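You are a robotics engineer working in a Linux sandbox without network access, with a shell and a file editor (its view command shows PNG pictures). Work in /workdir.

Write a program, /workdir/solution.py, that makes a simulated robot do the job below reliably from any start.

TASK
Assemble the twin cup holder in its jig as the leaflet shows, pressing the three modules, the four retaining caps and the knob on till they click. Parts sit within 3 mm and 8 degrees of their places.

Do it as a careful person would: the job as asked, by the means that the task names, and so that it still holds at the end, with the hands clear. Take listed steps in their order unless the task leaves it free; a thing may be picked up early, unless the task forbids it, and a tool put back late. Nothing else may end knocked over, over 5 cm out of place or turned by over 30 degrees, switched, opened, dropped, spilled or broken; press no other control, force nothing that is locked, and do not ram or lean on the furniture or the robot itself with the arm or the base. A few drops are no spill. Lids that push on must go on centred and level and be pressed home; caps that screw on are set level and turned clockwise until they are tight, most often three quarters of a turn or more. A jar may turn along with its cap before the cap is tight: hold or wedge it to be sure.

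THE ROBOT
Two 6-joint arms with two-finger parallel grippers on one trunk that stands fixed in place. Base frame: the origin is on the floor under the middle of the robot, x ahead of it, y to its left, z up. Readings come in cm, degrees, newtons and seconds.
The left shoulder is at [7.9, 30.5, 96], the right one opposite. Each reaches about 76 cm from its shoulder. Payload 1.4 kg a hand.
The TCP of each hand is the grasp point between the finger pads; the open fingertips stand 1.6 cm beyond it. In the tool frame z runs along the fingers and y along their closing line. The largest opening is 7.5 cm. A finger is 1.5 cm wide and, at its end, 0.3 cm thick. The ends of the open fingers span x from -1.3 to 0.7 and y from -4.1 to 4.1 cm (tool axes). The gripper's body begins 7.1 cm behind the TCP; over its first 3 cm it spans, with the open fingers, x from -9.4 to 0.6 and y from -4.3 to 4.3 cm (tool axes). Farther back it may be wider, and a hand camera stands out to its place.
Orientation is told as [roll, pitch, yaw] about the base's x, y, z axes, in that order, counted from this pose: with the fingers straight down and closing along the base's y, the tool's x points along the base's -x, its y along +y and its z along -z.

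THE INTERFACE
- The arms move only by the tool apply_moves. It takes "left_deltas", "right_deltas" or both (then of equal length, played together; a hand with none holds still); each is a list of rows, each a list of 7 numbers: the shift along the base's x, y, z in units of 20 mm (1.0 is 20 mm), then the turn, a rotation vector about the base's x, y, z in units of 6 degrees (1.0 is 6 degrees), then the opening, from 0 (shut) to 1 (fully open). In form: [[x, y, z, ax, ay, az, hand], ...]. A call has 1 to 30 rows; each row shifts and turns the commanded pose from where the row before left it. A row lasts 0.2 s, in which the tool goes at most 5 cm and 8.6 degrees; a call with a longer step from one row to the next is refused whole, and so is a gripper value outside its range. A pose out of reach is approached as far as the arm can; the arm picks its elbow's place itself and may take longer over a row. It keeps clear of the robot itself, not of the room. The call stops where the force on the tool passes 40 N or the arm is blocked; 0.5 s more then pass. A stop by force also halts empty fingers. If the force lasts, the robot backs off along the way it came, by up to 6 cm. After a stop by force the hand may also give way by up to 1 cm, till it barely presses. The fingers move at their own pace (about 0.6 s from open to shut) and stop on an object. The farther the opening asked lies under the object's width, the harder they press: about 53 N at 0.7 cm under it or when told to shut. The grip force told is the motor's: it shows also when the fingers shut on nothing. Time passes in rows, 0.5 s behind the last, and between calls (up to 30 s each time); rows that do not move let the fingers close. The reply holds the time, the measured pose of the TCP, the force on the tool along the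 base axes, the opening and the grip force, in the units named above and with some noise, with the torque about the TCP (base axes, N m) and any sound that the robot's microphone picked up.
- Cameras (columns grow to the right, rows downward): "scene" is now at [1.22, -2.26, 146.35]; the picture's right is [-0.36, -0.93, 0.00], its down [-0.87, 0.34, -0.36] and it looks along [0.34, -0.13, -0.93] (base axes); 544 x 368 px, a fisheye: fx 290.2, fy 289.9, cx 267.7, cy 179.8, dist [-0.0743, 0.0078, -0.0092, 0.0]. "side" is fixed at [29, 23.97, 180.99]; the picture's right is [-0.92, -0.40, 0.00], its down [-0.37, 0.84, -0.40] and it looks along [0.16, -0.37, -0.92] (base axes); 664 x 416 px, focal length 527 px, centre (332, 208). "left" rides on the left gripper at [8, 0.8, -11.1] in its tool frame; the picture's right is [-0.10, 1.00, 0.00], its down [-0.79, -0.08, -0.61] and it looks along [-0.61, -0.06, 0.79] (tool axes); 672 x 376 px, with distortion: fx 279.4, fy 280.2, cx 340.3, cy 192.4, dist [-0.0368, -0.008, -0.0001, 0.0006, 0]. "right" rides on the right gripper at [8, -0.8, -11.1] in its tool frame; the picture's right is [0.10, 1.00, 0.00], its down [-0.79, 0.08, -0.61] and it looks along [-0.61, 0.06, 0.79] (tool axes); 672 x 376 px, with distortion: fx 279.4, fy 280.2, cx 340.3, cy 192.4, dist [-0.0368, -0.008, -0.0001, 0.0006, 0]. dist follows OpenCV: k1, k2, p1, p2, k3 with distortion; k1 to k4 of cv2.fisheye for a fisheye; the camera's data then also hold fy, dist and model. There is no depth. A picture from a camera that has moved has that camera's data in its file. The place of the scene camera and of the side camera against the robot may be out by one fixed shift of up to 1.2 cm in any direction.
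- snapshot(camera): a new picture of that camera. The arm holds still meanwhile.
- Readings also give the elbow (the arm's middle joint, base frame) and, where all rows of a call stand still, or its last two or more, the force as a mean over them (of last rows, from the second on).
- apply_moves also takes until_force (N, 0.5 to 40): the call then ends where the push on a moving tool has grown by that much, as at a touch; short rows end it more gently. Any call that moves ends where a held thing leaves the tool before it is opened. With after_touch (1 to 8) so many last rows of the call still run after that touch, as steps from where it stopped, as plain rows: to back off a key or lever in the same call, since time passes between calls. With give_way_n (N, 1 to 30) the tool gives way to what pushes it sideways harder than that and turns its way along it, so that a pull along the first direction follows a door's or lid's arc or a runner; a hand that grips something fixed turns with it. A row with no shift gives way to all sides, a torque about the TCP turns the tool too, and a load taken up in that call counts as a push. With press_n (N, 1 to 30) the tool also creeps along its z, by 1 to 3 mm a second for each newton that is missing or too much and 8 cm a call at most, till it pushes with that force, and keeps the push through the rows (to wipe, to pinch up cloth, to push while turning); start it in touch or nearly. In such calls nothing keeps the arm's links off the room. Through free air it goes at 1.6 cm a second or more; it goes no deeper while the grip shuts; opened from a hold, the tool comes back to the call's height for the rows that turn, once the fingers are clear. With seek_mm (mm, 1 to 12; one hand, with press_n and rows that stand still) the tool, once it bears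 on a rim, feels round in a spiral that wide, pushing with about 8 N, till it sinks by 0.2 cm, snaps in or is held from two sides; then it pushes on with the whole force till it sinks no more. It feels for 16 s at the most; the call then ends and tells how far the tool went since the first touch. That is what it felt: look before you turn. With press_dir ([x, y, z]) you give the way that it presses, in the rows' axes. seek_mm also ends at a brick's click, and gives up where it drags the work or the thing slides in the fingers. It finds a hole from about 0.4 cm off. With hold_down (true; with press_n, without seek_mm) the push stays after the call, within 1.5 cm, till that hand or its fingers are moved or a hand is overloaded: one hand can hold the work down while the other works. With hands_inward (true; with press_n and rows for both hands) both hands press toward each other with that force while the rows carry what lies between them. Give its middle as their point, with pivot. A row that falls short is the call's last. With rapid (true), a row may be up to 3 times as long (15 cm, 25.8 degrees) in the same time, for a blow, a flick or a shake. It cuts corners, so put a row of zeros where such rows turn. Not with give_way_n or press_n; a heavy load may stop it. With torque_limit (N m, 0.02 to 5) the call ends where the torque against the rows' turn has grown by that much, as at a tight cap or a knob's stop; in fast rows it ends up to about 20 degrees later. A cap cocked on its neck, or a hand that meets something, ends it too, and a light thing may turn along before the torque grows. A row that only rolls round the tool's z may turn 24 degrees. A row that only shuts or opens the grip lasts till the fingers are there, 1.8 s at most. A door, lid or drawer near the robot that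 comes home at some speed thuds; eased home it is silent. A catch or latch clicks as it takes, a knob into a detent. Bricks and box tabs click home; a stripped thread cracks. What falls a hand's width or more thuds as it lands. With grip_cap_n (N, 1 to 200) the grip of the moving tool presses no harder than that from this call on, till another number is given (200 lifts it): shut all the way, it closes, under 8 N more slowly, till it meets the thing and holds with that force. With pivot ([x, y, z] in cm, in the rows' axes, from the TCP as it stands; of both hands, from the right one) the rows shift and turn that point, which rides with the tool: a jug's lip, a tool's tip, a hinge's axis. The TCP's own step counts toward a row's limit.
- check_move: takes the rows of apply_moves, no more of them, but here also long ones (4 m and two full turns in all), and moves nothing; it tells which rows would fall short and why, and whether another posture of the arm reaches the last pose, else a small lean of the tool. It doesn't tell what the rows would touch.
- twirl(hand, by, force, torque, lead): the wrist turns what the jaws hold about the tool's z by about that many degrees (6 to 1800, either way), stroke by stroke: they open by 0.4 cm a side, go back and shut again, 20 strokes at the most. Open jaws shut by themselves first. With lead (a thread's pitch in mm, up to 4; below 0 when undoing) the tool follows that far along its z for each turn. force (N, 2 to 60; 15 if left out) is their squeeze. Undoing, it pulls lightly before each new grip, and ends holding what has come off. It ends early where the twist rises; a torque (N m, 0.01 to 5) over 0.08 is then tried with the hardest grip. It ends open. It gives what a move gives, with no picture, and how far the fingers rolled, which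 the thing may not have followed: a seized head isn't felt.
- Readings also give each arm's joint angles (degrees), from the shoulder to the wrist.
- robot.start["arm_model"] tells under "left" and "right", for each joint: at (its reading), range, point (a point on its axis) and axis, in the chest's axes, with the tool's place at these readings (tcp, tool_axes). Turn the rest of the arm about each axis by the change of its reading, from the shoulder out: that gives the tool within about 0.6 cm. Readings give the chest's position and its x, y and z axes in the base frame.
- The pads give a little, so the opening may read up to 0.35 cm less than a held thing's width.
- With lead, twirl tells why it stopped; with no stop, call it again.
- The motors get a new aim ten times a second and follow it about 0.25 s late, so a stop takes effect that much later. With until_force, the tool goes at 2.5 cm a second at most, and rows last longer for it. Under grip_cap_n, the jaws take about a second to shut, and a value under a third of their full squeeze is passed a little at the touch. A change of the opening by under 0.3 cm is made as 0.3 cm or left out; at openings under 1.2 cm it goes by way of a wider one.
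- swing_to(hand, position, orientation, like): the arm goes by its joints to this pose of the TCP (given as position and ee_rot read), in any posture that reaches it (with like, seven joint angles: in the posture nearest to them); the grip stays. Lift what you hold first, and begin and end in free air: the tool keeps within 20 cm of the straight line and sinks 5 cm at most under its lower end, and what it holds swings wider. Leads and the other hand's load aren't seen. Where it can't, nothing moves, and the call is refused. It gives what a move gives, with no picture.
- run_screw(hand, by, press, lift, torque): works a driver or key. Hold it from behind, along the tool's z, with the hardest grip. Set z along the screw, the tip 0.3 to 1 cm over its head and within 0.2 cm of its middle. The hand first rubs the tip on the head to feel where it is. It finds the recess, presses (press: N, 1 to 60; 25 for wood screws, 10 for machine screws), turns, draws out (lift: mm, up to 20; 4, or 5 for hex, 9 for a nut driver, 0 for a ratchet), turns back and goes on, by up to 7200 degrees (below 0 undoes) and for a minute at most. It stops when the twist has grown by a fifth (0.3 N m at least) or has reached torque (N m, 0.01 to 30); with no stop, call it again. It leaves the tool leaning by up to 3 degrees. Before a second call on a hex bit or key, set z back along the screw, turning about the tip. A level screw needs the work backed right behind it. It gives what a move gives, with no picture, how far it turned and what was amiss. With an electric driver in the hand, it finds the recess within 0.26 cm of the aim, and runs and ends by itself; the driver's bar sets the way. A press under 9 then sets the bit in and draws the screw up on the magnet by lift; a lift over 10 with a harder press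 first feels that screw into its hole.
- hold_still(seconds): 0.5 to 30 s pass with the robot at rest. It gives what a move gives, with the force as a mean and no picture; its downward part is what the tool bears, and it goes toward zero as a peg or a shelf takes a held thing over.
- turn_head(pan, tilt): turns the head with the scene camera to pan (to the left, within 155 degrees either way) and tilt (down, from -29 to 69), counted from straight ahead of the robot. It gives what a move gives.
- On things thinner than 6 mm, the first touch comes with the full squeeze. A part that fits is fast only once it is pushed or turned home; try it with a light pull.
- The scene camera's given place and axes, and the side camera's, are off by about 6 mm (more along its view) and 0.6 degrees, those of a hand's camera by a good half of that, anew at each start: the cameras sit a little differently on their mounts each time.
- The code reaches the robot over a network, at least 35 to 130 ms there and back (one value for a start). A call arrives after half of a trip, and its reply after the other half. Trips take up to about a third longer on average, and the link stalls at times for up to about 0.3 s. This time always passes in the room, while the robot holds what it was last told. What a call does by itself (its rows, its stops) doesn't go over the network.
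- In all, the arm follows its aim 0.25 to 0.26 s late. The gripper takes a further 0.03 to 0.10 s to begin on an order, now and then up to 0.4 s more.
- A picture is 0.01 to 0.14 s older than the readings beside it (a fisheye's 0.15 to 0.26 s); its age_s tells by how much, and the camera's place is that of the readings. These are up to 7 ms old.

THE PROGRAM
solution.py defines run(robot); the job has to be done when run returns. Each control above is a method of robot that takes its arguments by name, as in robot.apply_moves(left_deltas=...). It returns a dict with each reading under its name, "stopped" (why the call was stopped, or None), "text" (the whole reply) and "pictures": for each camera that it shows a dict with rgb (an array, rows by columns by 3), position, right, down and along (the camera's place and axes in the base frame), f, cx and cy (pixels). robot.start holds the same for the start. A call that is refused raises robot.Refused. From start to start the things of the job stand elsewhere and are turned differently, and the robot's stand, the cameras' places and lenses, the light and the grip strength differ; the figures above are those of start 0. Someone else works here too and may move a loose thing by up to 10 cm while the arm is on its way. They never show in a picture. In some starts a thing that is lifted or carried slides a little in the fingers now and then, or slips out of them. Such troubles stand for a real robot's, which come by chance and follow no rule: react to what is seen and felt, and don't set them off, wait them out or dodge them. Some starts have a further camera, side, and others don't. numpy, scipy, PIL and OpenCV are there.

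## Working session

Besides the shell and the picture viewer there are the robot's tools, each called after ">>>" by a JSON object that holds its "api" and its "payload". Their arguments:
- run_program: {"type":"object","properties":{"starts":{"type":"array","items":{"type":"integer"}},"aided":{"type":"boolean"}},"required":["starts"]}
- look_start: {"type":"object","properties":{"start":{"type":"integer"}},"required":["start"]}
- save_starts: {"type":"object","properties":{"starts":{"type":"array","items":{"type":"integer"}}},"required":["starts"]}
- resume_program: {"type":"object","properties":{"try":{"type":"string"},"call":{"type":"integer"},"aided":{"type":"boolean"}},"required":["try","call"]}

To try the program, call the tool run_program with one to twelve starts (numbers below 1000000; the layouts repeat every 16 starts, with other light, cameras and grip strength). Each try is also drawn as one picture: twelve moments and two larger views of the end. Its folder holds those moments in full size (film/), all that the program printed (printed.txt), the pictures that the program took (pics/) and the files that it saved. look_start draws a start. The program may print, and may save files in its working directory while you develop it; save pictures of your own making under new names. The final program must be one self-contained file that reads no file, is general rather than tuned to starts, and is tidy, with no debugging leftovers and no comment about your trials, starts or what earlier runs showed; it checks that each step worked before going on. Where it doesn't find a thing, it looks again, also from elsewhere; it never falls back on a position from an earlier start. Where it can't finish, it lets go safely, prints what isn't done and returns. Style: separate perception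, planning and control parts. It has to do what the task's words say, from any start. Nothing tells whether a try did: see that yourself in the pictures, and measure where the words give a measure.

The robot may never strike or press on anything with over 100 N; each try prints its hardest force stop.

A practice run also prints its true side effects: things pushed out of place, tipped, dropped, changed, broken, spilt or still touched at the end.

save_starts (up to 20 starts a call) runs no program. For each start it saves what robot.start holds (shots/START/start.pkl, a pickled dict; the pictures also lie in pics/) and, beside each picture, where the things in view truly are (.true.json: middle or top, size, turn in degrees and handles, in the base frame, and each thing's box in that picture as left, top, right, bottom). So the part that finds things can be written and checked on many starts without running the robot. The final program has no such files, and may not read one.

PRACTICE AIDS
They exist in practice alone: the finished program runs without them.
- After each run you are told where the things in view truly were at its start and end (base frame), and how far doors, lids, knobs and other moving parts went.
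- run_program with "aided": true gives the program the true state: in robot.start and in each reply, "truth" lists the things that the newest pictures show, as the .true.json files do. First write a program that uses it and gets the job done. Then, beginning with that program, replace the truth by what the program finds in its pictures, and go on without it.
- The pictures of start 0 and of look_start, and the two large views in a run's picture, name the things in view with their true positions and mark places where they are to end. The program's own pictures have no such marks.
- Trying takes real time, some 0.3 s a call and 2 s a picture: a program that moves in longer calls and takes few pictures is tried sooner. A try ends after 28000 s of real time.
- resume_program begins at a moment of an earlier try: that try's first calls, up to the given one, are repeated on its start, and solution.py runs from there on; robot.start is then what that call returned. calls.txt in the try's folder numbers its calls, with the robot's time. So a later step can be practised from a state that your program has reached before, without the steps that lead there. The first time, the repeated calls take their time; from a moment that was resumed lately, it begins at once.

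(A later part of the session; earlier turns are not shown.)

```bash
cd /workdir/dev; cat src/47_finding.py src/50_calibration.py
```

```text
# ======================================================================================
# Perception: finding the parts
# ======================================================================================

HUES = {"orange": (5, 36), "yellow": (40, 68), "green": (100, 170), "blue": (190, 240)}
COLOURS = ["plain", "dark", *HUES]


def colour_map(picture):
    """Each pixel's index in COLOURS, judged against the light table."""
    tone = cv2.GaussianBlur(picture.tone, (0, 0), 0.7)
    few = tone[::4, ::4].reshape(-1, 3)
    grey = few.mean(1)
    white = np.median(few[(np.ptp(few, axis=1) < 0.35 * grey) & (grey >= np.median(grey))], 0)
    hue, saturation, value = cv2.split(cv2.cvtColor(tone * (white.mean() / white), cv2.COLOR_RGB2HSV))
    around = cv2.morphologyEx(cv2.resize(value, None, fx=0.25, fy=0.25, interpolation=cv2.INTER_AREA),
                              cv2.MORPH_CLOSE, np.ones((25, 25), np.uint8))
    colours = (value < 0.52 * cv2.resize(around, value.shape[::-1])).astype(np.uint8)
    vivid = (saturation > 0.33) & (saturation * value > 22)
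    for name, (low, high) in HUES.items():
        colours[vivid & (hue > low) & (hue < high)] = COLOURS.index(name)
    return colours


@dataclass(eq=False)
class Sighting:
    kind: Kind
    fit: Fit
    score: float
    distance: float
    margin: float = 1.0     # by how much it beats the best unlike pose

    @property
    def middle(self):
        return carry(self.fit.pose, self.kind.shape.centre)


class Finder:
    """Finds parts in one picture. Hiders are (shape, pose) pairs that may stand in the way."""

    def __init__(self, picture, hiders=()):
        self.picture, self.hiders, self.eye = picture, list(hiders), picture.pose[:3, 3]
        self.colours = colour_map(picture)

    def _skin_in_view(self, shape, poses):
        """For a stack of poses: the pixels of the skin points, the area each shows, and the colour there."""
        points = carry(poses, shape.skin)
        toward = self.eye - points
        depth = -toward @ self.picture.pose[:3, 2]
        facing = np.maximum((shape.skin_normals @ np.swapaxes(poses[..., :3, :3], -1, -2) * toward).sum(-1), 0)
        area = facing * (shape.prisms[0].spacing * self.picture.focal[0]) ** 2 / np.maximum(depth, 1) ** 3
        pixels = self.picture.project(points)
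        index = np.clip(pixels + 0.5, 0, self.picture.size - 1).astype(int)
        return pixels, area * self.picture.shows(pixels, 1), self.colours[index[..., 1], index[..., 0]]

    @staticmethod
    def _agreement(shape, area, seen):
        """The share of the main colour's area that shows it, and a bonus or malus for the other colours."""
        main = shape.prisms[0].colour
        shares = []
        for colour in dict.fromkeys(p.colour for p in shape.prisms):
            own = area * (shape.colours == colour)
            right = seen == COLOURS.index(colour) if colour in (main, "blue", "dark") else seen != COLOURS.index(main)
            if colour == main == "plain":
                right = seen <= 1
            shares.append(((own * right).sum(-1) / np.maximum(own.sum(-1), 1e-6), own.sum(-1) / (area.sum(-1) + 1e-6)))
        return shares[0][0], sum((share - 0.7) * np.minimum(12 * part, 0.5) for share, part in shares[1:])

    def _in_the_way(self, shape, where):
        return [(other, there) for other, there in self.hiders
                if segment_gap(there[:3, 3], self.eye, where[:3, 3]) < other.radius + shape.radius + 1]

    def _bare_skin(self, shape, where):
        """As _skin_in_view for one pose, but without what the body itself or others hide."""
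        pixels, area, seen = self._skin_in_view(shape, where)
        for other, there in [(shape, where), *self._in_the_way(shape, where)]:
            facing, into = np.flatnonzero(area > 0), inverse(there)
            area[facing[other.hides(carry(into @ where, shape.skin[facing]), carry(into, self.eye))]] = 0
        return pixels, area, seen

    def sees(self, kind, where):
        """Whether most of a part at that pose would be in view."""
        shape = kind.shape
        if not self.picture.shows(self.picture.project(carry(where, shape.centre)), 0) and not kind.flat:
            return False
        in_view = edges_in_view(self.picture, shape, where, self._in_the_way(shape, where))
        return len(in_view) > 0.6 * len(shape.seen_edges(carry(inverse(where), self.eye)))

    def judge(self, kind, start, prior, reach=0.3, expected=None):
        """Fits the part from a pose that is off by about reach, and scores it by its edges and colours (0 to 1)."""
        shape = kind.shape
        distance = norm(carry(start, shape.centre) - self.eye)
        first = np.clip(reach * self.picture.focal[0] / distance, 3, 12)
        reaches = (*np.rint(np.geomspace(first, 2, 3 + int(first > 5) + int(first > 8))), 2)
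        fit = fit_edges(self.picture, shape, start, prior, self._in_the_way(shape, start), reaches, expected)
        share, bonus = self._agreement(shape, *self._bare_skin(shape, fit.pose)[1:])
        in_view = min(1.0, fit.count / (0.6 * len(shape.seen_edges(carry(inverse(fit.pose), self.eye))) + 1))
        return Sighting(kind, fit, (fit.support * share + 0.5 * bonus) * in_view, distance)

    def top_mark(self, kind, where):
        """How many pixels speak for a module's top being where that pose has it, less those against.

        The top is told by a shaft that stands out, or by a patch that is bluer than the body.
        """
        picture, shape = self.picture, kind.shape
        if kind.height > shape.prisms[0].high + 0.1:
            index = edges_in_view(picture, shape, where, self._in_the_way(shape, where))
            index = index[shape.points[index, 2] > shape.prisms[0].high + 0.1]
            if not len(index):
                return 0.0
            pixels, normals = picture.normals(carry(where, shape.points[index]), shape.tangents[index] @ where[:3, :3].T)
            offsets, strength = picture.find_edges(pixels, normals, 2)
            return 2 * (((np.abs(offsets) < 1.2) & (strength > EDGE_FLOOR)) - 0.5).sum()
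        pixels, area, _ = self._bare_skin(shape, where)
        tone = picture.sample(picture.tone, pixels) + 10
        blueness = (tone[:, 2] - tone[:, 0]) / tone.sum(1)
        body, patch = area * (shape.colours == kind.colour), area * (shape.colours != kind.colour)
        excess = patch @ blueness / (patch.sum() + 1e-6) - body @ blueness / (body.sum() + 1e-6)
        return patch.sum() * np.clip(excess / 0.015 - 1, -0.4, 1.5)

    def on_table(self, kind, starts, doubt=0.25, reach=0.4):
        """The best fit among poses on the table, with its margin over those that lie another way."""
        prior = spread((1, 1, doubt), (0.7, 0.7, 12))
        found = sorted((self.judge(kind, start, prior, reach) for start in starts), key=lambda s: -s.score)
        best = found[0]
        if kind.module:
            both = [best, self.judge(kind, end_for_end(kind, best.fit.pose), prior, 0.1)]
            lead = self.top_mark(kind, both[0].fit.pose) - self.top_mark(kind, both[1].fit.pose)
            both[int(lead < 0)].score, both[int(lead < 0)].margin = max(s.score for s in both), abs(lead) / 50
            return both[int(lead < 0)]
        unlike = [s for s in found if turn_between(kind, s.fit.pose, best.fit.pose) > 25]
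        best.margin = best.score - unlike[0].score if unlike else 1.0
        return best

    def _poses_for_blob(self, kind, pixels, rests, most=6):
        """The poses on the table at which the part best covers a blob of its colour."""
        shape, centre, poses = kind.shape, pixels.mean(0), []
        main = shape.colours == kind.colour
        for rest in rests:
            height = carry(kind.rests[rest], shape.centre)[2]
            place = self.picture.at_height(centre, height)
            stack = kind.lying(rest, kind.yaws(rest, 15.0), place)
            shown, area, _ = self._skin_in_view(shape, stack)
            middles = (shown * (area * main)[..., None]).sum(1) / ((area * main).sum(1, keepdims=True) + 1e-6)
            stack[:, :3, 3] += place - self.picture.at_height(middles, height)
            poses.append(stack)
        poses = np.concatenate(poses)
        _, area, seen = self._skin_in_view(shape, poses)
        share, bonus = self._agreement(shape, area, seen)
        size = (area * main).sum(1)
        scores = share * size / np.maximum(size + len(pixels) - share * size, size) + 0.5 * bonus
        chosen = []
        for k in np.argsort(-scores):
            if len(chosen) < most and scores[k] > 0.35 and all(turn_between(kind, poses[k], c) > 25 for c in chosen):
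                chosen.append(poses[k])
        return chosen

    def _by_colour(self, kind, low, high, rests):
        mask = (self.colours == COLOURS.index(kind.colour)) & (self.picture.covered == 0)
        if kind.colour == "dark":
            mask &= ~self.picture.shadow_of(self.hiders)
        _, labels, stats, centres = cv2.connectedComponentsWithStats(
            cv2.morphologyEx(mask.astype(np.uint8), cv2.MORPH_OPEN, np.ones((2, 2), np.uint8), anchor=(0, 0)))
        places = self.picture.at_height(centres, TABLE_Z + 1.2)
        depth = (places - self.eye) @ self.picture.pose[:3, 2]
        usual = len(kind.shape.skin) / 4 * (kind.shape.prisms[0].spacing * self.picture.focal[0]) ** 2
        sizes = stats[:, cv2.CC_STAT_AREA] / (usual * norm(places - self.eye, axis=1) / depth ** 3)
        for k in np.flatnonzero((places[:, :2] > low).all(1) & (places[:, :2] < high).all(1)
                                & (sizes > 0.25) & (sizes < 3.5)):
            pixels = np.argwhere(labels == k)[:, ::-1].astype(float)
            pieces = [pixels]
            if sizes[k] > 1.2 and len(kind.places) > 1:
                along = (pixels - pixels.mean(0)) @ np.linalg.svd(pixels - pixels.mean(0), False)[2][0]
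                pieces += [pixels[along < 0], pixels[along >= 0]]
            yield from filter(None, (self._poses_for_blob(kind, piece, rests) for piece in pieces))

    def _by_outline(self, kind, low, high):
        shape = kind.shape
        top = shape.prisms[0].high
        rim = np.abs(shape.points[:, 2] - top) < 1e-3
        margin = shape.radius + 0.5
        view = PlanView(self.picture, low - margin, high + margin, TABLE_Z + top, 0.12 * shape.radius ** 0.45)
        field = view.edge_field(1.2, 0.012 if kind.colour == "plain" else 0.04)
        yaws = np.arange(0, 180, 15 if shape.radius < 6 else 5) if kind.folds else [0]
        scores = np.array([view.match(field, shape.points[rim] @ rot(2, yaw).T, shape.tangents[rim] @ rot(2, yaw).T)
                           for yaw in yaws])
        inside = ((view.points[..., :2] > low) & (view.points[..., :2] < high)).all(-1)
        floor, apart = (0.3, 1.2) if shape.radius < 2 else (0.2, 3)
        for cell in view.peaks(scores.max(0) * inside, floor, apart, 2 * len(kind.places) + 1):
            yaw = yaws[scores[:, cell[0], cell[1]].argmax()]
            yield [kind.lying(0, yaw + half, view.points[cell]) for half in ((0, 180) if kind.folds == 1 else (0,))]

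    def shows(self, kind, place, reach):
        """Whether the picture shows a place on the table, with enough of the kind's colour within reach of it."""
        pixels = self.picture.project(np.c_[np.vstack([circle(r, place[:2], 10) for r in np.arange(0.3, reach, 0.4)]),
                                            np.full(36 * len(np.arange(0.3, reach, 0.4)), TABLE_Z + 0.8)])
        columns, rows = pixels[self.picture.shows(pixels)].astype(int).T
        return (self.colours[rows, columns] == COLOURS.index(kind.colour)).sum() > kind.shape.radius ** 2

    def find(self, kind, place, reach, tumbled=False):
        """Sightings of a kind on the table, within reach of a place; tumbled ones may lie any way."""
        low, high = place[:2] - reach, place[:2] + reach
        if kind.colour == "plain" or kind.flat:
            candidates = self._by_outline(kind, low, high) if self.shows(kind, place, 1.2 * reach + 2) else []
        else:
            usual = [0, 1] if kind.module else [0]
            candidates = self._by_colour(kind, low, high, range(len(kind.rests)) if tumbled else usual)
        found = []
        for sighting in sorted((self.on_table(kind, starts) for starts in candidates), key=lambda s: -s.score):
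            if sighting.score > 0.3 and all(norm(sighting.middle - s.middle) > 1.3 for s in found):
                found.append(sighting)
        return found


def segment_gap(point, start, end):
    along = np.clip((point - start) @ (end - start) / ((end - start) @ (end - start)), 0, 1)
    return norm(start + along * (end - start) - point)


def settled(kind, where, level=TABLE_Z):
    """The pose in which a part that nearly rests on a level surface truly does."""
    if kind.folds or abs(where[2, 2]) > 0.7:
        down = where[:3, np.abs(where[2, :3]).argmax()]
    else:
        down = unit(np.cross(where[:3, 2], np.cross(where[:3, 2], Z_AXIS)))
    swing = np.cross(down * -np.sign(down[2]), -Z_AXIS)
    axes = turn(unit(swing) * np.arcsin(norm(swing)) / DEG) @ where[:3, :3]
    upright = pose(axes, carry(where, kind.shape.centre) - axes @ kind.shape.centre)
    return lifted(upright, level - carry(upright, kind.shape.vertices)[:, 2].min())


def end_for_end(kind, where):
    """The pose in which a module's body fills the same space the other way up."""
    axis = int(abs(where[2, 1]) > abs(where[2, 0]))
    return where @ shift(z=kind.shape.prisms[0].high) @ pose(rot(axis, 180))


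def turn_between(kind, a, b):
    """The angle between two poses of a part, its symmetry allowed for."""
    traces = np.einsum("sij,ij->s", a[:3, :3] @ kind.symmetries[:, :3, :3], b[:3, :3])
    return np.arccos(np.clip((traces.max() - 1) / 2, -1, 1)) / DEG


# ======================================================================================
# Perception: where the hand truly is
# ======================================================================================

class Calibration:
    """How one arm's true joints and camera differ from its readings, learned from known things in view.

    The values are a shift of the arm's base, a step of the camera on its mount, and for each joint
    an offset, the play toward its last motion, the sag under load and the play toward that load.
    """

    USUAL = np.r_[np.zeros(15), -0.18, -0.07, -0.03, -0.02, -0.08, -0.05, 0, 0.09, 0, 0.35, 0.2, 0, 0, 0, 0, 0.02, 0.05, 0]
    DOUBT = np.r_[3, 3, 0.2, np.full(6, np.inf), 2, 1.5, 1.5, 4, 3, 3, np.full(6, 0.05),
                  0.01, 0.04, 0.1, 0.2, 0.2, 0.2, 0.01, 0.01, 0.01, 0.05, 0.05, 0.05]
    SCATTER = np.diag([0.04, 0.04, 0.04, 0.12, 0.12, 0.12]) ** 2

    def __init__(self, hand, mount):
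        self.hand, self.mount = hand, mount.pose
        self.values, self.views = self.USUAL.copy(), []
        self.local = np.eye(4)      # a last correction, good near the posture of the latest view
        unsure = np.linalg.inv(mount.information + spread(0.3, 0.25)) + np.linalg.inv(spread(0.05, 0.1))
        self.prior = np.diag(self.DOUBT ** -2.0)
        self.prior[3:9, 3:9] = np.linalg.inv(unsure)

    def _traits(self, q, trend):
        load = weight_torques(self.hand, q)
        return np.stack([np.ones_like(load), trend + 0 * load, load, np.tanh(load / 0.05)], -2)

    def _tool(self, values, q, traits):
        return shift(*values[:3]) @ forward(self.hand, q + (values[9:].reshape(4, 6) * traits).sum(-2))

    def tool(self, q, trend):
        """The tool's true pose at these readings, the joints having last moved with that trend."""
        return self.local @ self._tool(self.values, q, self._traits(q, trend))

    def camera(self):
        """The camera's true pose in the tool frame."""
        return nudge(self.mount, self.values[3:9])

    def rough_readings(self, tool):
        return backward(self.hand, shift(*-self.values[:3]) @ tool) - self.values[9:15]

    def rough_tools(self, q):
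        return shift(*self.values[:3]) @ forward(self.hand, q + self.values[9:15])

    def readings(self, tool, trend=0.0):
        """The joint readings at which the tool truly has that pose, or comes nearest to it."""
        true = backward(self.hand, shift(*-self.values[:3]) @ inverse(self.local) @ tool, least_bend=10.0)
        return true - (self.values[9:].reshape(4, 6) * self._traits(true - self.values[9:15], trend)).sum(-2)

    def learn(self, q, trend, picture, fit, truth, unsure=0.0):
        """Takes in that a thing fitted in the picture truly has a pose (known but for the variances unsure)."""
        camera = truth @ inverse(fit.pose) @ picture.pose
        to_camera = lever(camera[:3, 3] - truth[:3, 3])
        variance = np.linalg.inv(fit.information + spread(50, 100)) + np.eye(6) * unsure
        weight = np.linalg.cholesky(np.linalg.inv(to_camera @ variance @ to_camera.T + self.SCATTER)).T
        self.views.append((q, self._traits(q, trend), camera, weight))
        self.views = self.views[:15] + self.views[15:][-60:]
        qs, traits, cameras, weights = (np.array(column) for column in zip(*self.views))

        def misfit(values):
            errors = gap(self._tool(values, qs, traits) @ nudge(self.mount, values[3:9]), cameras)
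            return (weights @ errors[..., None])[..., 0]

        errors = misfit(self.values)
        slopes = np.stack([misfit(self.values + step) - errors for step in np.eye(len(self.values)) * 0.01], -1) * 100
        trust = np.ones(len(qs))
        for _ in range(4):
            weighted = (slopes * trust[:, None, None]).reshape(-1, len(self.values))
            step = -np.linalg.solve(weighted.T @ slopes.reshape(weighted.shape) + self.prior,
                                    weighted.T @ errors.ravel() + self.prior @ (self.values - self.USUAL))
            trust = 1 / (1 + ((errors + slopes @ step) ** 2).sum(1) / 25)
        self.values, self.local = self.values + step, np.eye(4)
        seen = self.tool(q, trend) @ self.camera() @ inverse(camera) @ truth
        known = np.linalg.inv(variance)
        left = np.linalg.solve(known + spread(0.2, 0.2), known @ gap(seen, truth))
        self.local = truth @ inverse(nudge(truth, left))
```

```bash
cd /workdir/dev; cat src/55_world.py src/57_watch.py src/58_survey.py src/60_clearance.py
```

```text
# ======================================================================================
# Perception: what is known of the job
# ======================================================================================

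@dataclass(eq=False)
class Part:
    kind: Kind
    pose: np.ndarray
    place: int = None       # the index of its place in the housing, once it is there
    certainty: float = 0.0  # how sure it is which way round it lies, from 0 to 1

    @property
    def middle(self):
        return carry(self.pose, self.kind.shape.centre)


class World:
    """The housing's pose, the parts found so far, and the ground that they take up."""

    def __init__(self, housing):
        self.housing, self.parts = housing, []
        self.ground = carry(housing, HOUSING.vertices)[:, :2]

    def add(self, part):
        self.parts.append(part)
        points = np.vstack([self.ground, carry(part.pose, part.kind.shape.vertices)[:, :2]])
        self.ground = cv2.convexHull(np.float32(points))[:, 0]

    def bodies(self, without=None):
        return [(HOUSING, self.housing)] + [(p.kind.shape, p.pose) for p in self.parts if p is not without]

    def fitted(self, without=None):
        """The parts in the housing that may hide some of its top face."""
        return [(p.kind.shape, p.pose) for p in self.parts
                if p.place is not None and p is not without and p.kind.name != "mat"]

    def fixed(self):
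        return [(HOUSING, self.housing), *self.fitted()]

    def on_bench(self, point):
        """Whether a point lies over this job's stretch of the bench."""
        return cv2.pointPolygonTest(np.float32(BENCH), carry(inverse(self.housing), point)[:2].tolist(), False) > 0

    def missing(self, kind):
        return len(kind.places) - sum(part.kind is kind for part in self.parts)

    def free_places(self, kind):
        taken = {p.place for p in self.parts if p.kind is kind}
        return [k for k in range(len(kind.places)) if k not in taken]


# ======================================================================================
# Perception: looking with a hand's camera
# ======================================================================================

@dataclass
class Hold:
    """A part in a hand, and its pose in the tool frame."""
    arm: "Arm"
    part: Part
    pose: np.ndarray
    width: float

    @property
    def now(self):
        return self.arm.tool @ self.pose


def most_like(kind, found, expected):
    """Of the poses that are alike for the part, the one nearest to the expected pose."""
    if not kind.folds:
        swing = np.cross(expected[:3, 2], found[:3, 2])
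        return pose(turn(unit(swing) * np.arctan2(norm(swing), expected[:3, 2] @ found[:3, 2]) / DEG)
                    @ expected[:3, :3], found[:3, 3]) if expected[:3, 2] @ found[:3, 2] > -0.9 else found
    alike = found @ kind.symmetries
    return alike[np.einsum("sij,ij->s", alike[:, :3, :3], expected[:3, :3]).argmax()]


class Watcher:
    """Keeps the world, the holds and the calibrations in step with what the hands' cameras show."""

    def __init__(self, world):
        self.world = world

    def anchor(self, arm, picture, hiders=(), without=None, doubt=0.3):
        """Places the arm and its picture against the housing, or against the bezel once that covers it."""
        world = self.world
        cover = [p for p in world.parts if p.kind.name == "bezel" and p.place is not None and p is not without]
        hiders = list(hiders) + [body for body in world.fitted(without) if body[0] is not KINDS["bezel"].shape]
        if cover:
            truth = cover[0].pose
            fit = fit_edges(picture, cover[0].kind.shape, truth, spread(0.6, 1.0), hiders)
        else:
            truth, fit = world.housing, fit_housing(picture, world.housing, doubt, hiders)
        log('  anchor', dump('anchor', picture, ('bezel' if cover else 'H', fit.pose)), fit.support, fit.count, gap(fit.pose, truth))  #dbg
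        if fit.support < (0.45 if cover else 0.65) or fit.count < 100:
            return False
        arm.calibration.learn(arm.q, arm.trend, picture, fit, truth)
        arm.place(picture)
        return True

    def in_hand(self, hold, picture, loose=1.0, hiders=()):
        """Refines a hold. One view tells little of the depth, so that is kept as it was."""
        tool, kind = hold.arm.tool, hold.part.kind
        flat_sides = kind.folds and not kind.flat
        turns = (0.3, 3, 0.3) if flat_sides else (2, 3, 2)
        pinch = carry(tool, PAD)
        about_pinch = lever(pinch - hold.now[:3, 3])
        prior = spread(np.array([0.15, 0.03, 0.15]) * loose, np.array(turns) * loose, tool[:3, :3])
        ray = np.r_[unit(pinch - picture.pose[:3, 3]), 0, 0, 0]
        prior = about_pinch.T @ (prior + np.outer(ray, ray) / 0.02 ** 2) @ about_pinch
        sighting = Finder(picture, hiders).judge(kind, hold.now, prior, (0.4 if kind.flat else 0.25) * max(loose, 1))
        found = inverse(tool) @ most_like(kind, sighting.fit.pose, hold.now)
        log('  held', dump('held', picture, (kind.name, sighting.fit.pose)), sighting.score, sighting.fit.support, sighting.fit.count, gap(found, hold.pose))  #dbg
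        if sighting.fit.support > 0.35:
            hold.pose = found
        return sighting

    def over_housing(self, hold, loose=0.5):
        """Looks at the held part and the housing together."""
        picture = hold.arm.look()
        anchored = self.anchor(hold.arm, picture, [(hold.part.kind.shape, hold.now)], hold.part)
        self.in_hand(hold, picture, loose, [(HOUSING, self.world.housing)])
        return anchored

    def on_table(self, arm, part, wide=False):
        """The best sighting of a part that should lie below the hand."""
        picture = arm.look()
        finder, kind = Finder(picture, self.world.bodies(part)), part.kind
        best = finder.on_table(kind, [part.pose])
        if wide or best.score < 0.6:
            reach = 2.5 + kind.shape.radius * kind.flat
            found = [s for s in finder.find(kind, part.middle[:2] - reach, part.middle[:2] + reach)
                     if norm(s.middle - part.middle) < 3]
            best = max([best, *found], key=lambda s: s.score)
        log('  locate', kind.name, dump('locate', picture, (kind.name, best.fit.pose)), best.score, best.margin, gap(most_like(kind, best.fit.pose, part.pose), part.pose))  #dbg
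        return best

    def in_place(self, arm, part, place):
        """The sighting of a part in the housing, and its step from its place."""
        picture, kind = arm.look(), part.kind
        self.anchor(arm, picture, [(kind.shape, part.pose)], part)
        goal = most_like(kind, self.world.housing @ kind.places[place], part.pose)
        finder = Finder(picture, [(HOUSING, self.world.housing), *self.world.fitted(part)])
        prior = spread((0.15, 0.15, 0.5), (2, 2, 3)) if kind.flat else spread((0.04, 0.04, 0.5), 1.0)
        best = max((finder.judge(kind, lifted(goal, height), prior, 0.2)
                    for height in np.arange(0, min(kind.entry, 1.7) + 0.1, 0.4)), key=lambda s: s.fit.support)
        step = gap(most_like(kind, best.fit.pose, goal), goal)
        log('  placed', dump('placed', picture, (kind.name, best.fit.pose)), best.score, best.fit.support, best.fit.count, step)  #dbg
        return best, step


# ======================================================================================
# Perception: the survey of the bench
# ======================================================================================

def overlap(kind, where, part):
    """Whether a part of that kind, at that pose, would lie within another part."""
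    points = carry(inverse(part.pose) @ where, kind.shape.skin - 0.1 * kind.shape.skin_normals)
    return (part.kind.shape.distance(points) < 0.15).mean() > 0.2


class Survey:
    """Finds loose parts in several pictures, each taken of one spot of the bench."""

    REACH = 11.5

    def __init__(self, world):
        self.world, self.views = world, []

    def add(self, picture, spot):
        self.views.append((Finder(picture, self.world.fixed()), spot))

    def _merit(self, sighting):
        """How well the best placed pictures bear out a sighting."""
        kind, scores = sighting.kind, [sighting.score]
        near = sorted((finder for finder, _ in self.views), key=lambda finder: norm(finder.eye - sighting.middle))
        for finder in near:
            if len(scores) < 4 and finder.sees(kind, sighting.fit.pose):
                scores.append(finder.judge(kind, sighting.fit.pose, spread((1, 1, 0.2), (0.5, 0.5, 5)), 0.8).score)
        return np.mean(sorted(scores)[-3:]) * (0.85 + 0.05 * min(len(scores), 3))

    def candidates(self, kind, tumbled=False):
        """The separate sightings of a kind that other pictures bear out, the best first."""
        sightings = [s for finder, spot in self.views for s in finder.find(kind, spot, self.REACH, tumbled)
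                     if self.world.on_bench(s.middle)]
        sightings.sort(key=lambda s: s.distance / 150 - s.score - 0.2 * min(s.margin, 0.3))
        separate = []
        for sighting in sightings:
            if all(norm(sighting.middle - s.middle) > 1.0 + 0.5 * kind.shape.radius for s in separate):
                separate.append(sighting)
        for sighting in separate:
            sighting.score = self._merit(sighting)
        return sorted(separate, key=lambda s: -s.score)

    def complete(self, kind, tumbled=False, floor=0.4):
        """Adds the missing parts of a kind to the world, as far as the pictures show them."""
        world = self.world
        if world.missing(kind):
            for sighting in self.candidates(kind, tumbled):
                log('  cand', kind.name, sighting.score, sighting.margin, carry(inverse(world.housing), sighting.middle), any(overlap(kind, sighting.fit.pose, part) for part in world.parts))  #dbg
                if world.missing(kind) and sighting.score > floor and not any(
                        overlap(kind, sighting.fit.pose, part) for part in world.parts):
                    world.add(Part(kind, settled(kind, sighting.fit.pose), certainty=min(sighting.margin, 0.3)))
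        return not world.missing(kind)


# ======================================================================================
# Planning: clearance
# ======================================================================================

PARK = {hand: pose(attitude(0), (26, 33 * side, 99)) for hand, side in SIDE.items()}
NEVER = 1e3     # the cost of what can't be done


class Area:
    """The convex hull of some places."""

    def __init__(self, places):
        corners = cv2.convexHull(np.float32(places)[:, :2])[:, 0]
        corners = cv2.approxPolyDP(corners, 0.3, True)[:, 0]
        self.normals = unit(np.roll(corners, -1, 0) - corners)[:, ::-1] * (1, -1)
        self.offsets = (self.normals * corners).sum(1)

    def beyond(self, points):
        """How far the points lie outside, as seen from above."""
        return (points[..., :2] @ self.normals.T - self.offsets).max(-1)


class Relief:
    """The heights of the things on the table, on a grid, widened by three margins."""

    LOW, CELL, SIZE = np.array([10.0, -75.0]), 0.125, np.array([680, 1080])
    TIGHT, NEAR, WIDE = range(3)

    def __init__(self, bodies):
        heights = np.full(self.SIZE, TABLE_Z - 0.1, np.float32)      # the soft arm may graze the table
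        for shape, where in bodies:
            points = carry(where, shape.skin)
            np.maximum.at(heights, self._cells(points), points[:, 2].astype(np.float32))
        self.layers = [cv2.dilate(heights, np.ones((size, size), np.uint8)) for size in (3, 7, 17)]

    def _cells(self, points):
        cells = np.clip((points[..., :2] - self.LOW) / self.CELL, 0, self.SIZE - 1).astype(np.int32)
        return cells[..., 0], cells[..., 1]

    def height(self, points, layer):
        return self.layers[layer][self._cells(points)]

    def clearance(self, points, layer):
        """The least height of each cloud of points over the relief."""
        return (points[..., 2] - self.height(points, layer)).min(-1)


class Space:
    """Rates the poses of the hands by the arms' reach, by the things on the table and by the room.

    Nothing is known of the room beyond the area in which the job's things lie, so the hands keep to it.
    """

    def __init__(self, relief, ground, calibrations):
        self.relief, self.calibrations = relief, calibrations
        self.air = {hand: Area(np.vstack([ground, BASE[hand][:2] + circle(12, step=45),
                                          PARK[hand][:2, 3] + circle(12, step=45)])) for hand in HANDS}

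    def posture_cost(self, hand, tools):
        q = self.calibrations[hand].rough_readings(tools)
        room = np.minimum(q - JOINT_LOW, JOINT_HIGH - q) / (1, 1, 3.5, 1, 1, 1)
        cost = (np.maximum(12 - room, 0) ** 2).sum(-1) / 20
        return np.where(room.min(-1) > 4, cost, NEVER), q

    def body_points(self, hand, tools, q):
        """Points on the gripper's body, the camera and the wrist."""
        (_, _, _, centre), wrist, _ = links(hand, q + self.calibrations[hand].values[9:15])
        wrist = pose(wrist, centre + self.calibrations[hand].values[:3])
        return np.concatenate([carry(tools, BODY_CLOUD), carry(wrist, WRIST_CLOUD)], -2)

    def body_cost(self, hand, tools, q, margin=0.7):
        points = self.body_points(hand, tools, q)
        free = self.relief.clearance(points, Relief.WIDE) - margin
        outside = self.air[hand].beyond(points).max(-1)
        other = PARK[HANDS[1 - HANDS.index(hand)]][:2, 3]
        apart = norm(np.maximum((points[..., :2] - other) * (1, -SIDE[hand]) * (1, -1), 0), axis=-1).min(-1)
        cost = np.maximum(1 - free, 0) + 0.4 * np.maximum(outside - 1.5, 0) ** 2
        return np.where((free > 0) & (apart > 18), cost, NEVER)

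    def finger_cost(self, tools, openings):
        points = finger_points(tools, openings)
        tight, near = (self.relief.clearance(points, layer) for layer in (Relief.TIGHT, Relief.NEAR))
        return np.where(tight > -0.06, 1.5 * (near < -0.06), NEVER)

    def cost(self, hand, tools, openings=None, lift=3.0):
        """The cost of each tool pose in a stack, reached from above; the fingers count if openings are given."""
        cost, q = self.posture_cost(hand, tools)
        live = np.flatnonzero(cost < NEVER)
        cost[live] = np.maximum(cost[live], self.posture_cost(hand, lifted(tools[live], lift))[0])
        for chunk in np.array_split(live, len(live) // 2000 + 1):
            cost[chunk] += self.body_cost(hand, tools[chunk], q[chunk])
            if openings is not None:
                chunk = chunk[cost[chunk] < NEVER]
                cost[chunk] += self.finger_cost(tools[chunk], np.broadcast_to(openings, len(tools))[chunk])
        return cost
```

```bash
cd /workdir/dev; cat src/62_grasps.py src/64_paths.py src/66_views.py
```

```text
# ======================================================================================
# Planning: grasps and regrasps
# ======================================================================================

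ANGLE_STEP = 5.0
OPENING_MARGIN, RELEASE_MARGIN = 1.2, 0.7
MOVE_COST = 5.0


class Grasps:
    """Tool poses in a part's frame: each of its grips, from either side, at every angle about the closing line."""

    def __init__(self, kind):
        angles = np.arange(0, 360, ANGLE_STEP)
        poses = []
        for grip, side in itertools.product(kind.grips, (1, -1)):
            ahead = unit(np.cross(side * grip.axis, -Z_AXIS))
            frame = np.array([ahead, side * grip.axis, np.cross(ahead, side * grip.axis)]).T
            poses.append(pose(frame @ rot(1, angles), grip.point) @ shift(*-PAD))
        self.poses = np.concatenate(poses)
        self.widths, self.costs = (np.repeat(values, 2 * len(angles)) for values in
                                   zip(*((grip.width, grip.cost) for grip in kind.grips)))
        if kind.flat:
            self.poses[:, 2, 3] += 0.06 - finger_points(self.poses, self.widths)[..., 2].min(1)
        free = kind.shape.distance(finger_points(self.poses, self.widths + 0.4)).min(1)
        self.costs = self.costs + NEVER * (free < -0.03)

    @staticmethod
    def turned(values, steps):
        """For each grasp, the value of the grasp that lies so many angle steps on."""
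        by_angle = values.reshape(*values.shape[:-1], -1, round(360 / ANGLE_STEP))
        return np.roll(by_angle, -steps, -1).reshape(values.shape)


GRASPS = {kind: Grasps(kind) for kind in KINDS.values()}


@dataclass
class Move:
    """One pick and place: the tool's pose in the part's frame, and the pose that the part is brought to."""
    hand: str
    grasp: np.ndarray
    width: float
    goal: np.ndarray
    cost: float
    place: int = None       # the index of the place in the housing; None for a stop on the table
    release: float = 0.0    # how far above its place it has to be let go


def lean_of(tools):
    return np.arccos(np.clip(-tools[..., 2, 2], -1, 1)) / DEG


class Router:
    """Finds the cheapest way for a part into the housing, with stops on the table to take it anew."""

    TILTS = (0, 1, -1, 2, -2)       # angle steps by which a part may lean when it is set down

    def __init__(self, kind, space, ground, housing):
        self.kind, self.space, self.ground, self.housing = kind, space, Area(ground), housing
        self.grasps = GRASPS[kind]

    def _rate(self, poses, grasps, widths, costs, extra):
        """Costs by part pose, hand and grasp, and for each the best of the part's like turns."""
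        turns = self.kind.symmetries
        total = np.full((len(poses), len(HANDS), len(grasps), len(turns)), NEVER, np.float32)
        ups = np.einsum("sj,kji->ski", poses[:, 2, :3], turns[:, :3, :3])
        level = np.abs(ups @ grasps[:, :3, 1].T) < 0.4
        s, k, g = np.nonzero(level & (ups @ grasps[:, :3, 2].T < -0.4) & (costs < NEVER))
        tools = (poses[:, None] @ turns)[s, k] @ grasps[g]
        for h, hand in enumerate(HANDS):
            openings = None if widths is None else widths[g]
            total[s, h, g, k] = self.space.cost(hand, tools, openings) + costs[g] + extra(tools)
        return total.min(-1), total.argmin(-1)

    def _on_table(self, poses, grasps, widths, costs, alone=False):
        def extra(tools):
            lowest = carry(tools, FINGER_CLOUD[:10] * (1, 0, 1))[..., 2].min(-1)
            return (lean_of(tools) / 60) ** 2 + NEVER * (alone & (lowest < TABLE_Z - 0.06))
        return self._rate(poses, grasps, None if alone else widths + OPENING_MARGIN, costs, extra)

    def _fitting(self, places, grasps, widths, costs):
        """The best cost of fitting the part by hand and grasp, and the goal, place and release height for it."""
        heights = np.arange(0, self.kind.spare + 0.01, 0.5)
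        options = list(itertools.product(places, heights))
        poses = np.array([self.housing @ lifted(self.kind.places[place], height) for place, height in options])

        def extra(tools):
            return (np.abs(lean_of(tools) - 12) / 16) ** 2 + (np.maximum(tools[:, 2, 0] * 10, 0) / 4) ** 2

        cost, turns = self._rate(poses, grasps, widths + RELEASE_MARGIN, costs, extra)
        cost += np.array([0.6 * height for _, height in options])[:, None, None]
        best = cost.argmin(0)

        def move(h, g, grasp, total):
            place, height = options[best[h, g]]
            goal = self.housing @ self.kind.places[place] @ self.kind.symmetries[turns[best[h, g], h, g]]
            return Move(HANDS[h], grasp, widths[g], goal @ inverse(grasp @ inverse(grasps[g])), total, place, height)
        return cost.min(0), move

    def _stops(self, rests, most=7):
        """Poses at which the part can be set down, on a few free spots well within reach."""
        kind, relief = self.kind, self.space.relief
        grid = np.stack(np.meshgrid(np.arange(30, 66, 1.5), np.arange(-55, 40, 1.5), [0.0]), -1).reshape(-1, 3)
        reach = np.min([norm(grid[:, :2] - BASE[hand][:2], axis=1) for hand in HANDS], axis=0)
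        width = np.ptp(kind.shape.vertices[:, 1]) / 2 if kind.shape.radius > 3 else kind.shape.radius
        rings = np.c_[np.vstack([circle(r, step=15) for r in np.arange(0.5, width + 2.0)]), np.zeros(
            24 * len(np.arange(0.5, width + 2.0)))]
        free = relief.height(grid[:, None] + rings, Relief.WIDE).max(1) < TABLE_Z + 0.1
        grid, reach = (values[free & (self.ground.beyond(grid) < 1.0 - width)] for values in (grid, reach))
        spots = []
        merit = -np.abs(reach - 40) / 3 - np.abs(grid[:, 1] - self.housing[1, 3]) / 15
        while len(spots) < most and len(grid):
            apart = np.min([norm(grid - spot, axis=1) for spot in spots], axis=0) if spots else 0
            spots.append(grid[np.argmax(merit + np.minimum(apart, 12))])
        poses = [kind.lying(rest, kind.yaws(rest, 15.0), spot) for rest in rests for spot in spots]
        poses = np.concatenate(poses) if poses else np.zeros((0, 4, 4))
        points = carry(poses, kind.shape.skin[::7])
        fits = (relief.height(points, Relief.WIDE).max(1) < TABLE_Z + 0.1) & (self.ground.beyond(points).max(1) < 1.5)
        return poses[fits]

    def _via_stops(self, start, fitting):
        """Stops on the table, and by stop, hand and grasp the cost of going on by way of it."""
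        grasps, kind = self.grasps, self.kind
        rest = int(np.argmin([start[2, :3] @ down for down in kind.downs]))
        sideways = [k for k, down in enumerate(kind.downs) if not down[2]][:1] * bool(kind.downs[rest][2] > 0)
        stops = self._stops({0, rest, *sideways})
        taking, turns = self._on_table(stops, grasps.poses, grasps.widths, grasps.costs, alone=True)
        tilts = self.TILTS if len(kind.downs) > 1 else self.TILTS[:1]
        setting = np.array([Grasps.turned(taking, tilt) + 0.4 * tilt ** 2 for tilt in tilts])
        tilt, setting = np.array(tilts)[setting.argmin(0)], setting.min(0)
        onward = fitting
        for _ in range(4):
            via = MOVE_COST + setting + (taking + onward).min((1, 2), keepdims=True, initial=NEVER)
            onward = np.minimum(fitting, via.min(0, initial=NEVER))

        def move(h, g, grasp, total):
            s = via[:, h, g].argmin()
            like = Grasps.turned(np.arange(len(grasps.poses)), tilt[s, h, g])[g]
            tool = stops[s] @ kind.symmetries[turns[s, h, like]] @ grasps.poses[like]
            goal = tool @ inverse(grasp)
            goal = lifted(goal, TABLE_Z - carry(goal, kind.shape.vertices)[:, 2].min())
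            return Move(HANDS[h], grasp, grasps.widths[g], goal, total)
        return via.min(0, initial=NEVER), move

    def direct_costs(self, start, places):
        """For each place the cost of bringing the part there in one move."""
        grasps = self.grasps
        taking = self._on_table(start[None], grasps.poses, grasps.widths, grasps.costs)[0][0]
        usable = grasps.costs + NEVER * (taking.min(0) >= NEVER)
        return [(taking + self._fitting([place], grasps.poses, grasps.widths, usable)[0]).min() for place in places]

    def first_move(self, start, places):
        """The first move of the best way from a pose to one of the places."""
        grasps = self.grasps
        taking, turns = (values[0] for values in self._on_table(start[None], grasps.poses, grasps.widths, grasps.costs))
        ways = [self._fitting(places, grasps.poses, grasps.widths, grasps.costs)]
        if (taking + ways[0][0]).min() > taking.min() + ways[0][0].min() + MOVE_COST:
            ways.append(self._via_stops(start, ways[0][0]))
        onward, move = min(ways, key=lambda way: (taking + way[0]).min())
        h, g = np.unravel_index((taking + onward).argmin(), taking.shape)
        return move(h, g, self.kind.symmetries[turns[h, g]] @ grasps.poses[g], (taking + onward)[h, g])


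# ======================================================================================
# Planning: paths
# ======================================================================================

def straight(start, end, spacing=1.0):
    """Poses along a straight way, without its start."""
    step = gap(end, start)
    count = int(max(norm(step[:3]), norm(step[3:]) / 3) / spacing) + 1
    return np.array([nudge(start, step * k / count) for k in range(1, count + 1)])


def transit(space, hand, start, end, opening, load=np.zeros((0, 3))):
    """Joint waypoints between two tool poses: up, across at the least safe height, and down.

    The load is a cloud of points in the tool frame.
    """
    calibration = space.calibrations[hand]
    cloud = np.vstack([finger_points(np.eye(4), opening), load])

    def upward(tool, height):
        return calibration.readings(np.array([tool, *straight(tool, lifted(tool, max(height - tool[2, 3], 0)), 2.0)]))

    def risks(q):
        tools = calibration.rough_tools(q)
        points = np.concatenate([carry(tools, cloud), space.body_points(hand, tools, q)], -2)
        return space.relief.clearance(points, Relief.WIDE), space.air[hand].beyond(points).max(-1)

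    azimuths = [calibration.readings(tool)[0] for tool in (start, end)]
    stops = [[]] + [[np.r_[azimuth, 10, 100, 70, 0, 0]] for azimuth in (np.mean(azimuths), *azimuths)]
    ways = []
    for height, via in itertools.product(min(start[2, 3], end[2, 3]) + np.arange(0, 22, 2.0), stops):
        up, down = upward(start, height), upward(end, height)[::-1]
        corners = [up[-1], *via, down[0]]
        across = np.concatenate([np.linspace(a, b, int(np.abs(b - a).max() / 1.5) + 3)
                                 for a, b in zip(corners, corners[1:])])
        free, outside = risks(across)
        span = norm(np.ptp(calibration.rough_tools(across)[:, :3, 3], axis=0))
        shortfall = (max(0.0, min(2.2, 0.5 + span / 4) - free.min())
                     + max(0.0, outside.max() - max(2.5, outside[0] + 1, outside[-1] + 1)))
        ways.append((shortfall, [*up[1:], *via, *down]))
        if not shortfall:
            break
    return min(ways, key=lambda way: way[0])[1]


# ======================================================================================
# Planning: viewpoints
# ======================================================================================

def viewpoint(space, hand, point, distance, bearing=0.0, lean=0.0):
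    """The cost and the tool pose of the best view of a point, with the camera about so far from it.

    The bearing is the wanted direction of the view, counted from the line between the arm and the point.
    """
    away = point - BASE[hand]
    bearings, leans, distances = (grid.ravel() for grid in np.meshgrid(
        np.arange(-110, 111, 10), np.arange(-20, 51, 5), distance * np.array([1, 1.2, 1.45])))
    axes = attitude(np.arctan2(away[1], away[0]) / DEG + bearings, leans)
    camera = space.calibrations[hand].camera()
    target = camera[:3, 3] + np.outer(distances, unit(camera[:3, 2] - 0.12 * camera[:3, 1]))
    tools = pose(axes, point - (axes @ target[..., None])[..., 0])
    cost = space.cost(hand, tools, lift=0.0) + ((bearings - bearing) / 25) ** 2 + ((leans - lean) / 14) ** 2
    cost += 8 * (distances / distance - 1)
    cost += NEVER * (space.relief.clearance(finger_points(tools, MAX_OPENING), Relief.WIDE) < 1.5)
    return cost.min(), tools[cost.argmin()]
```

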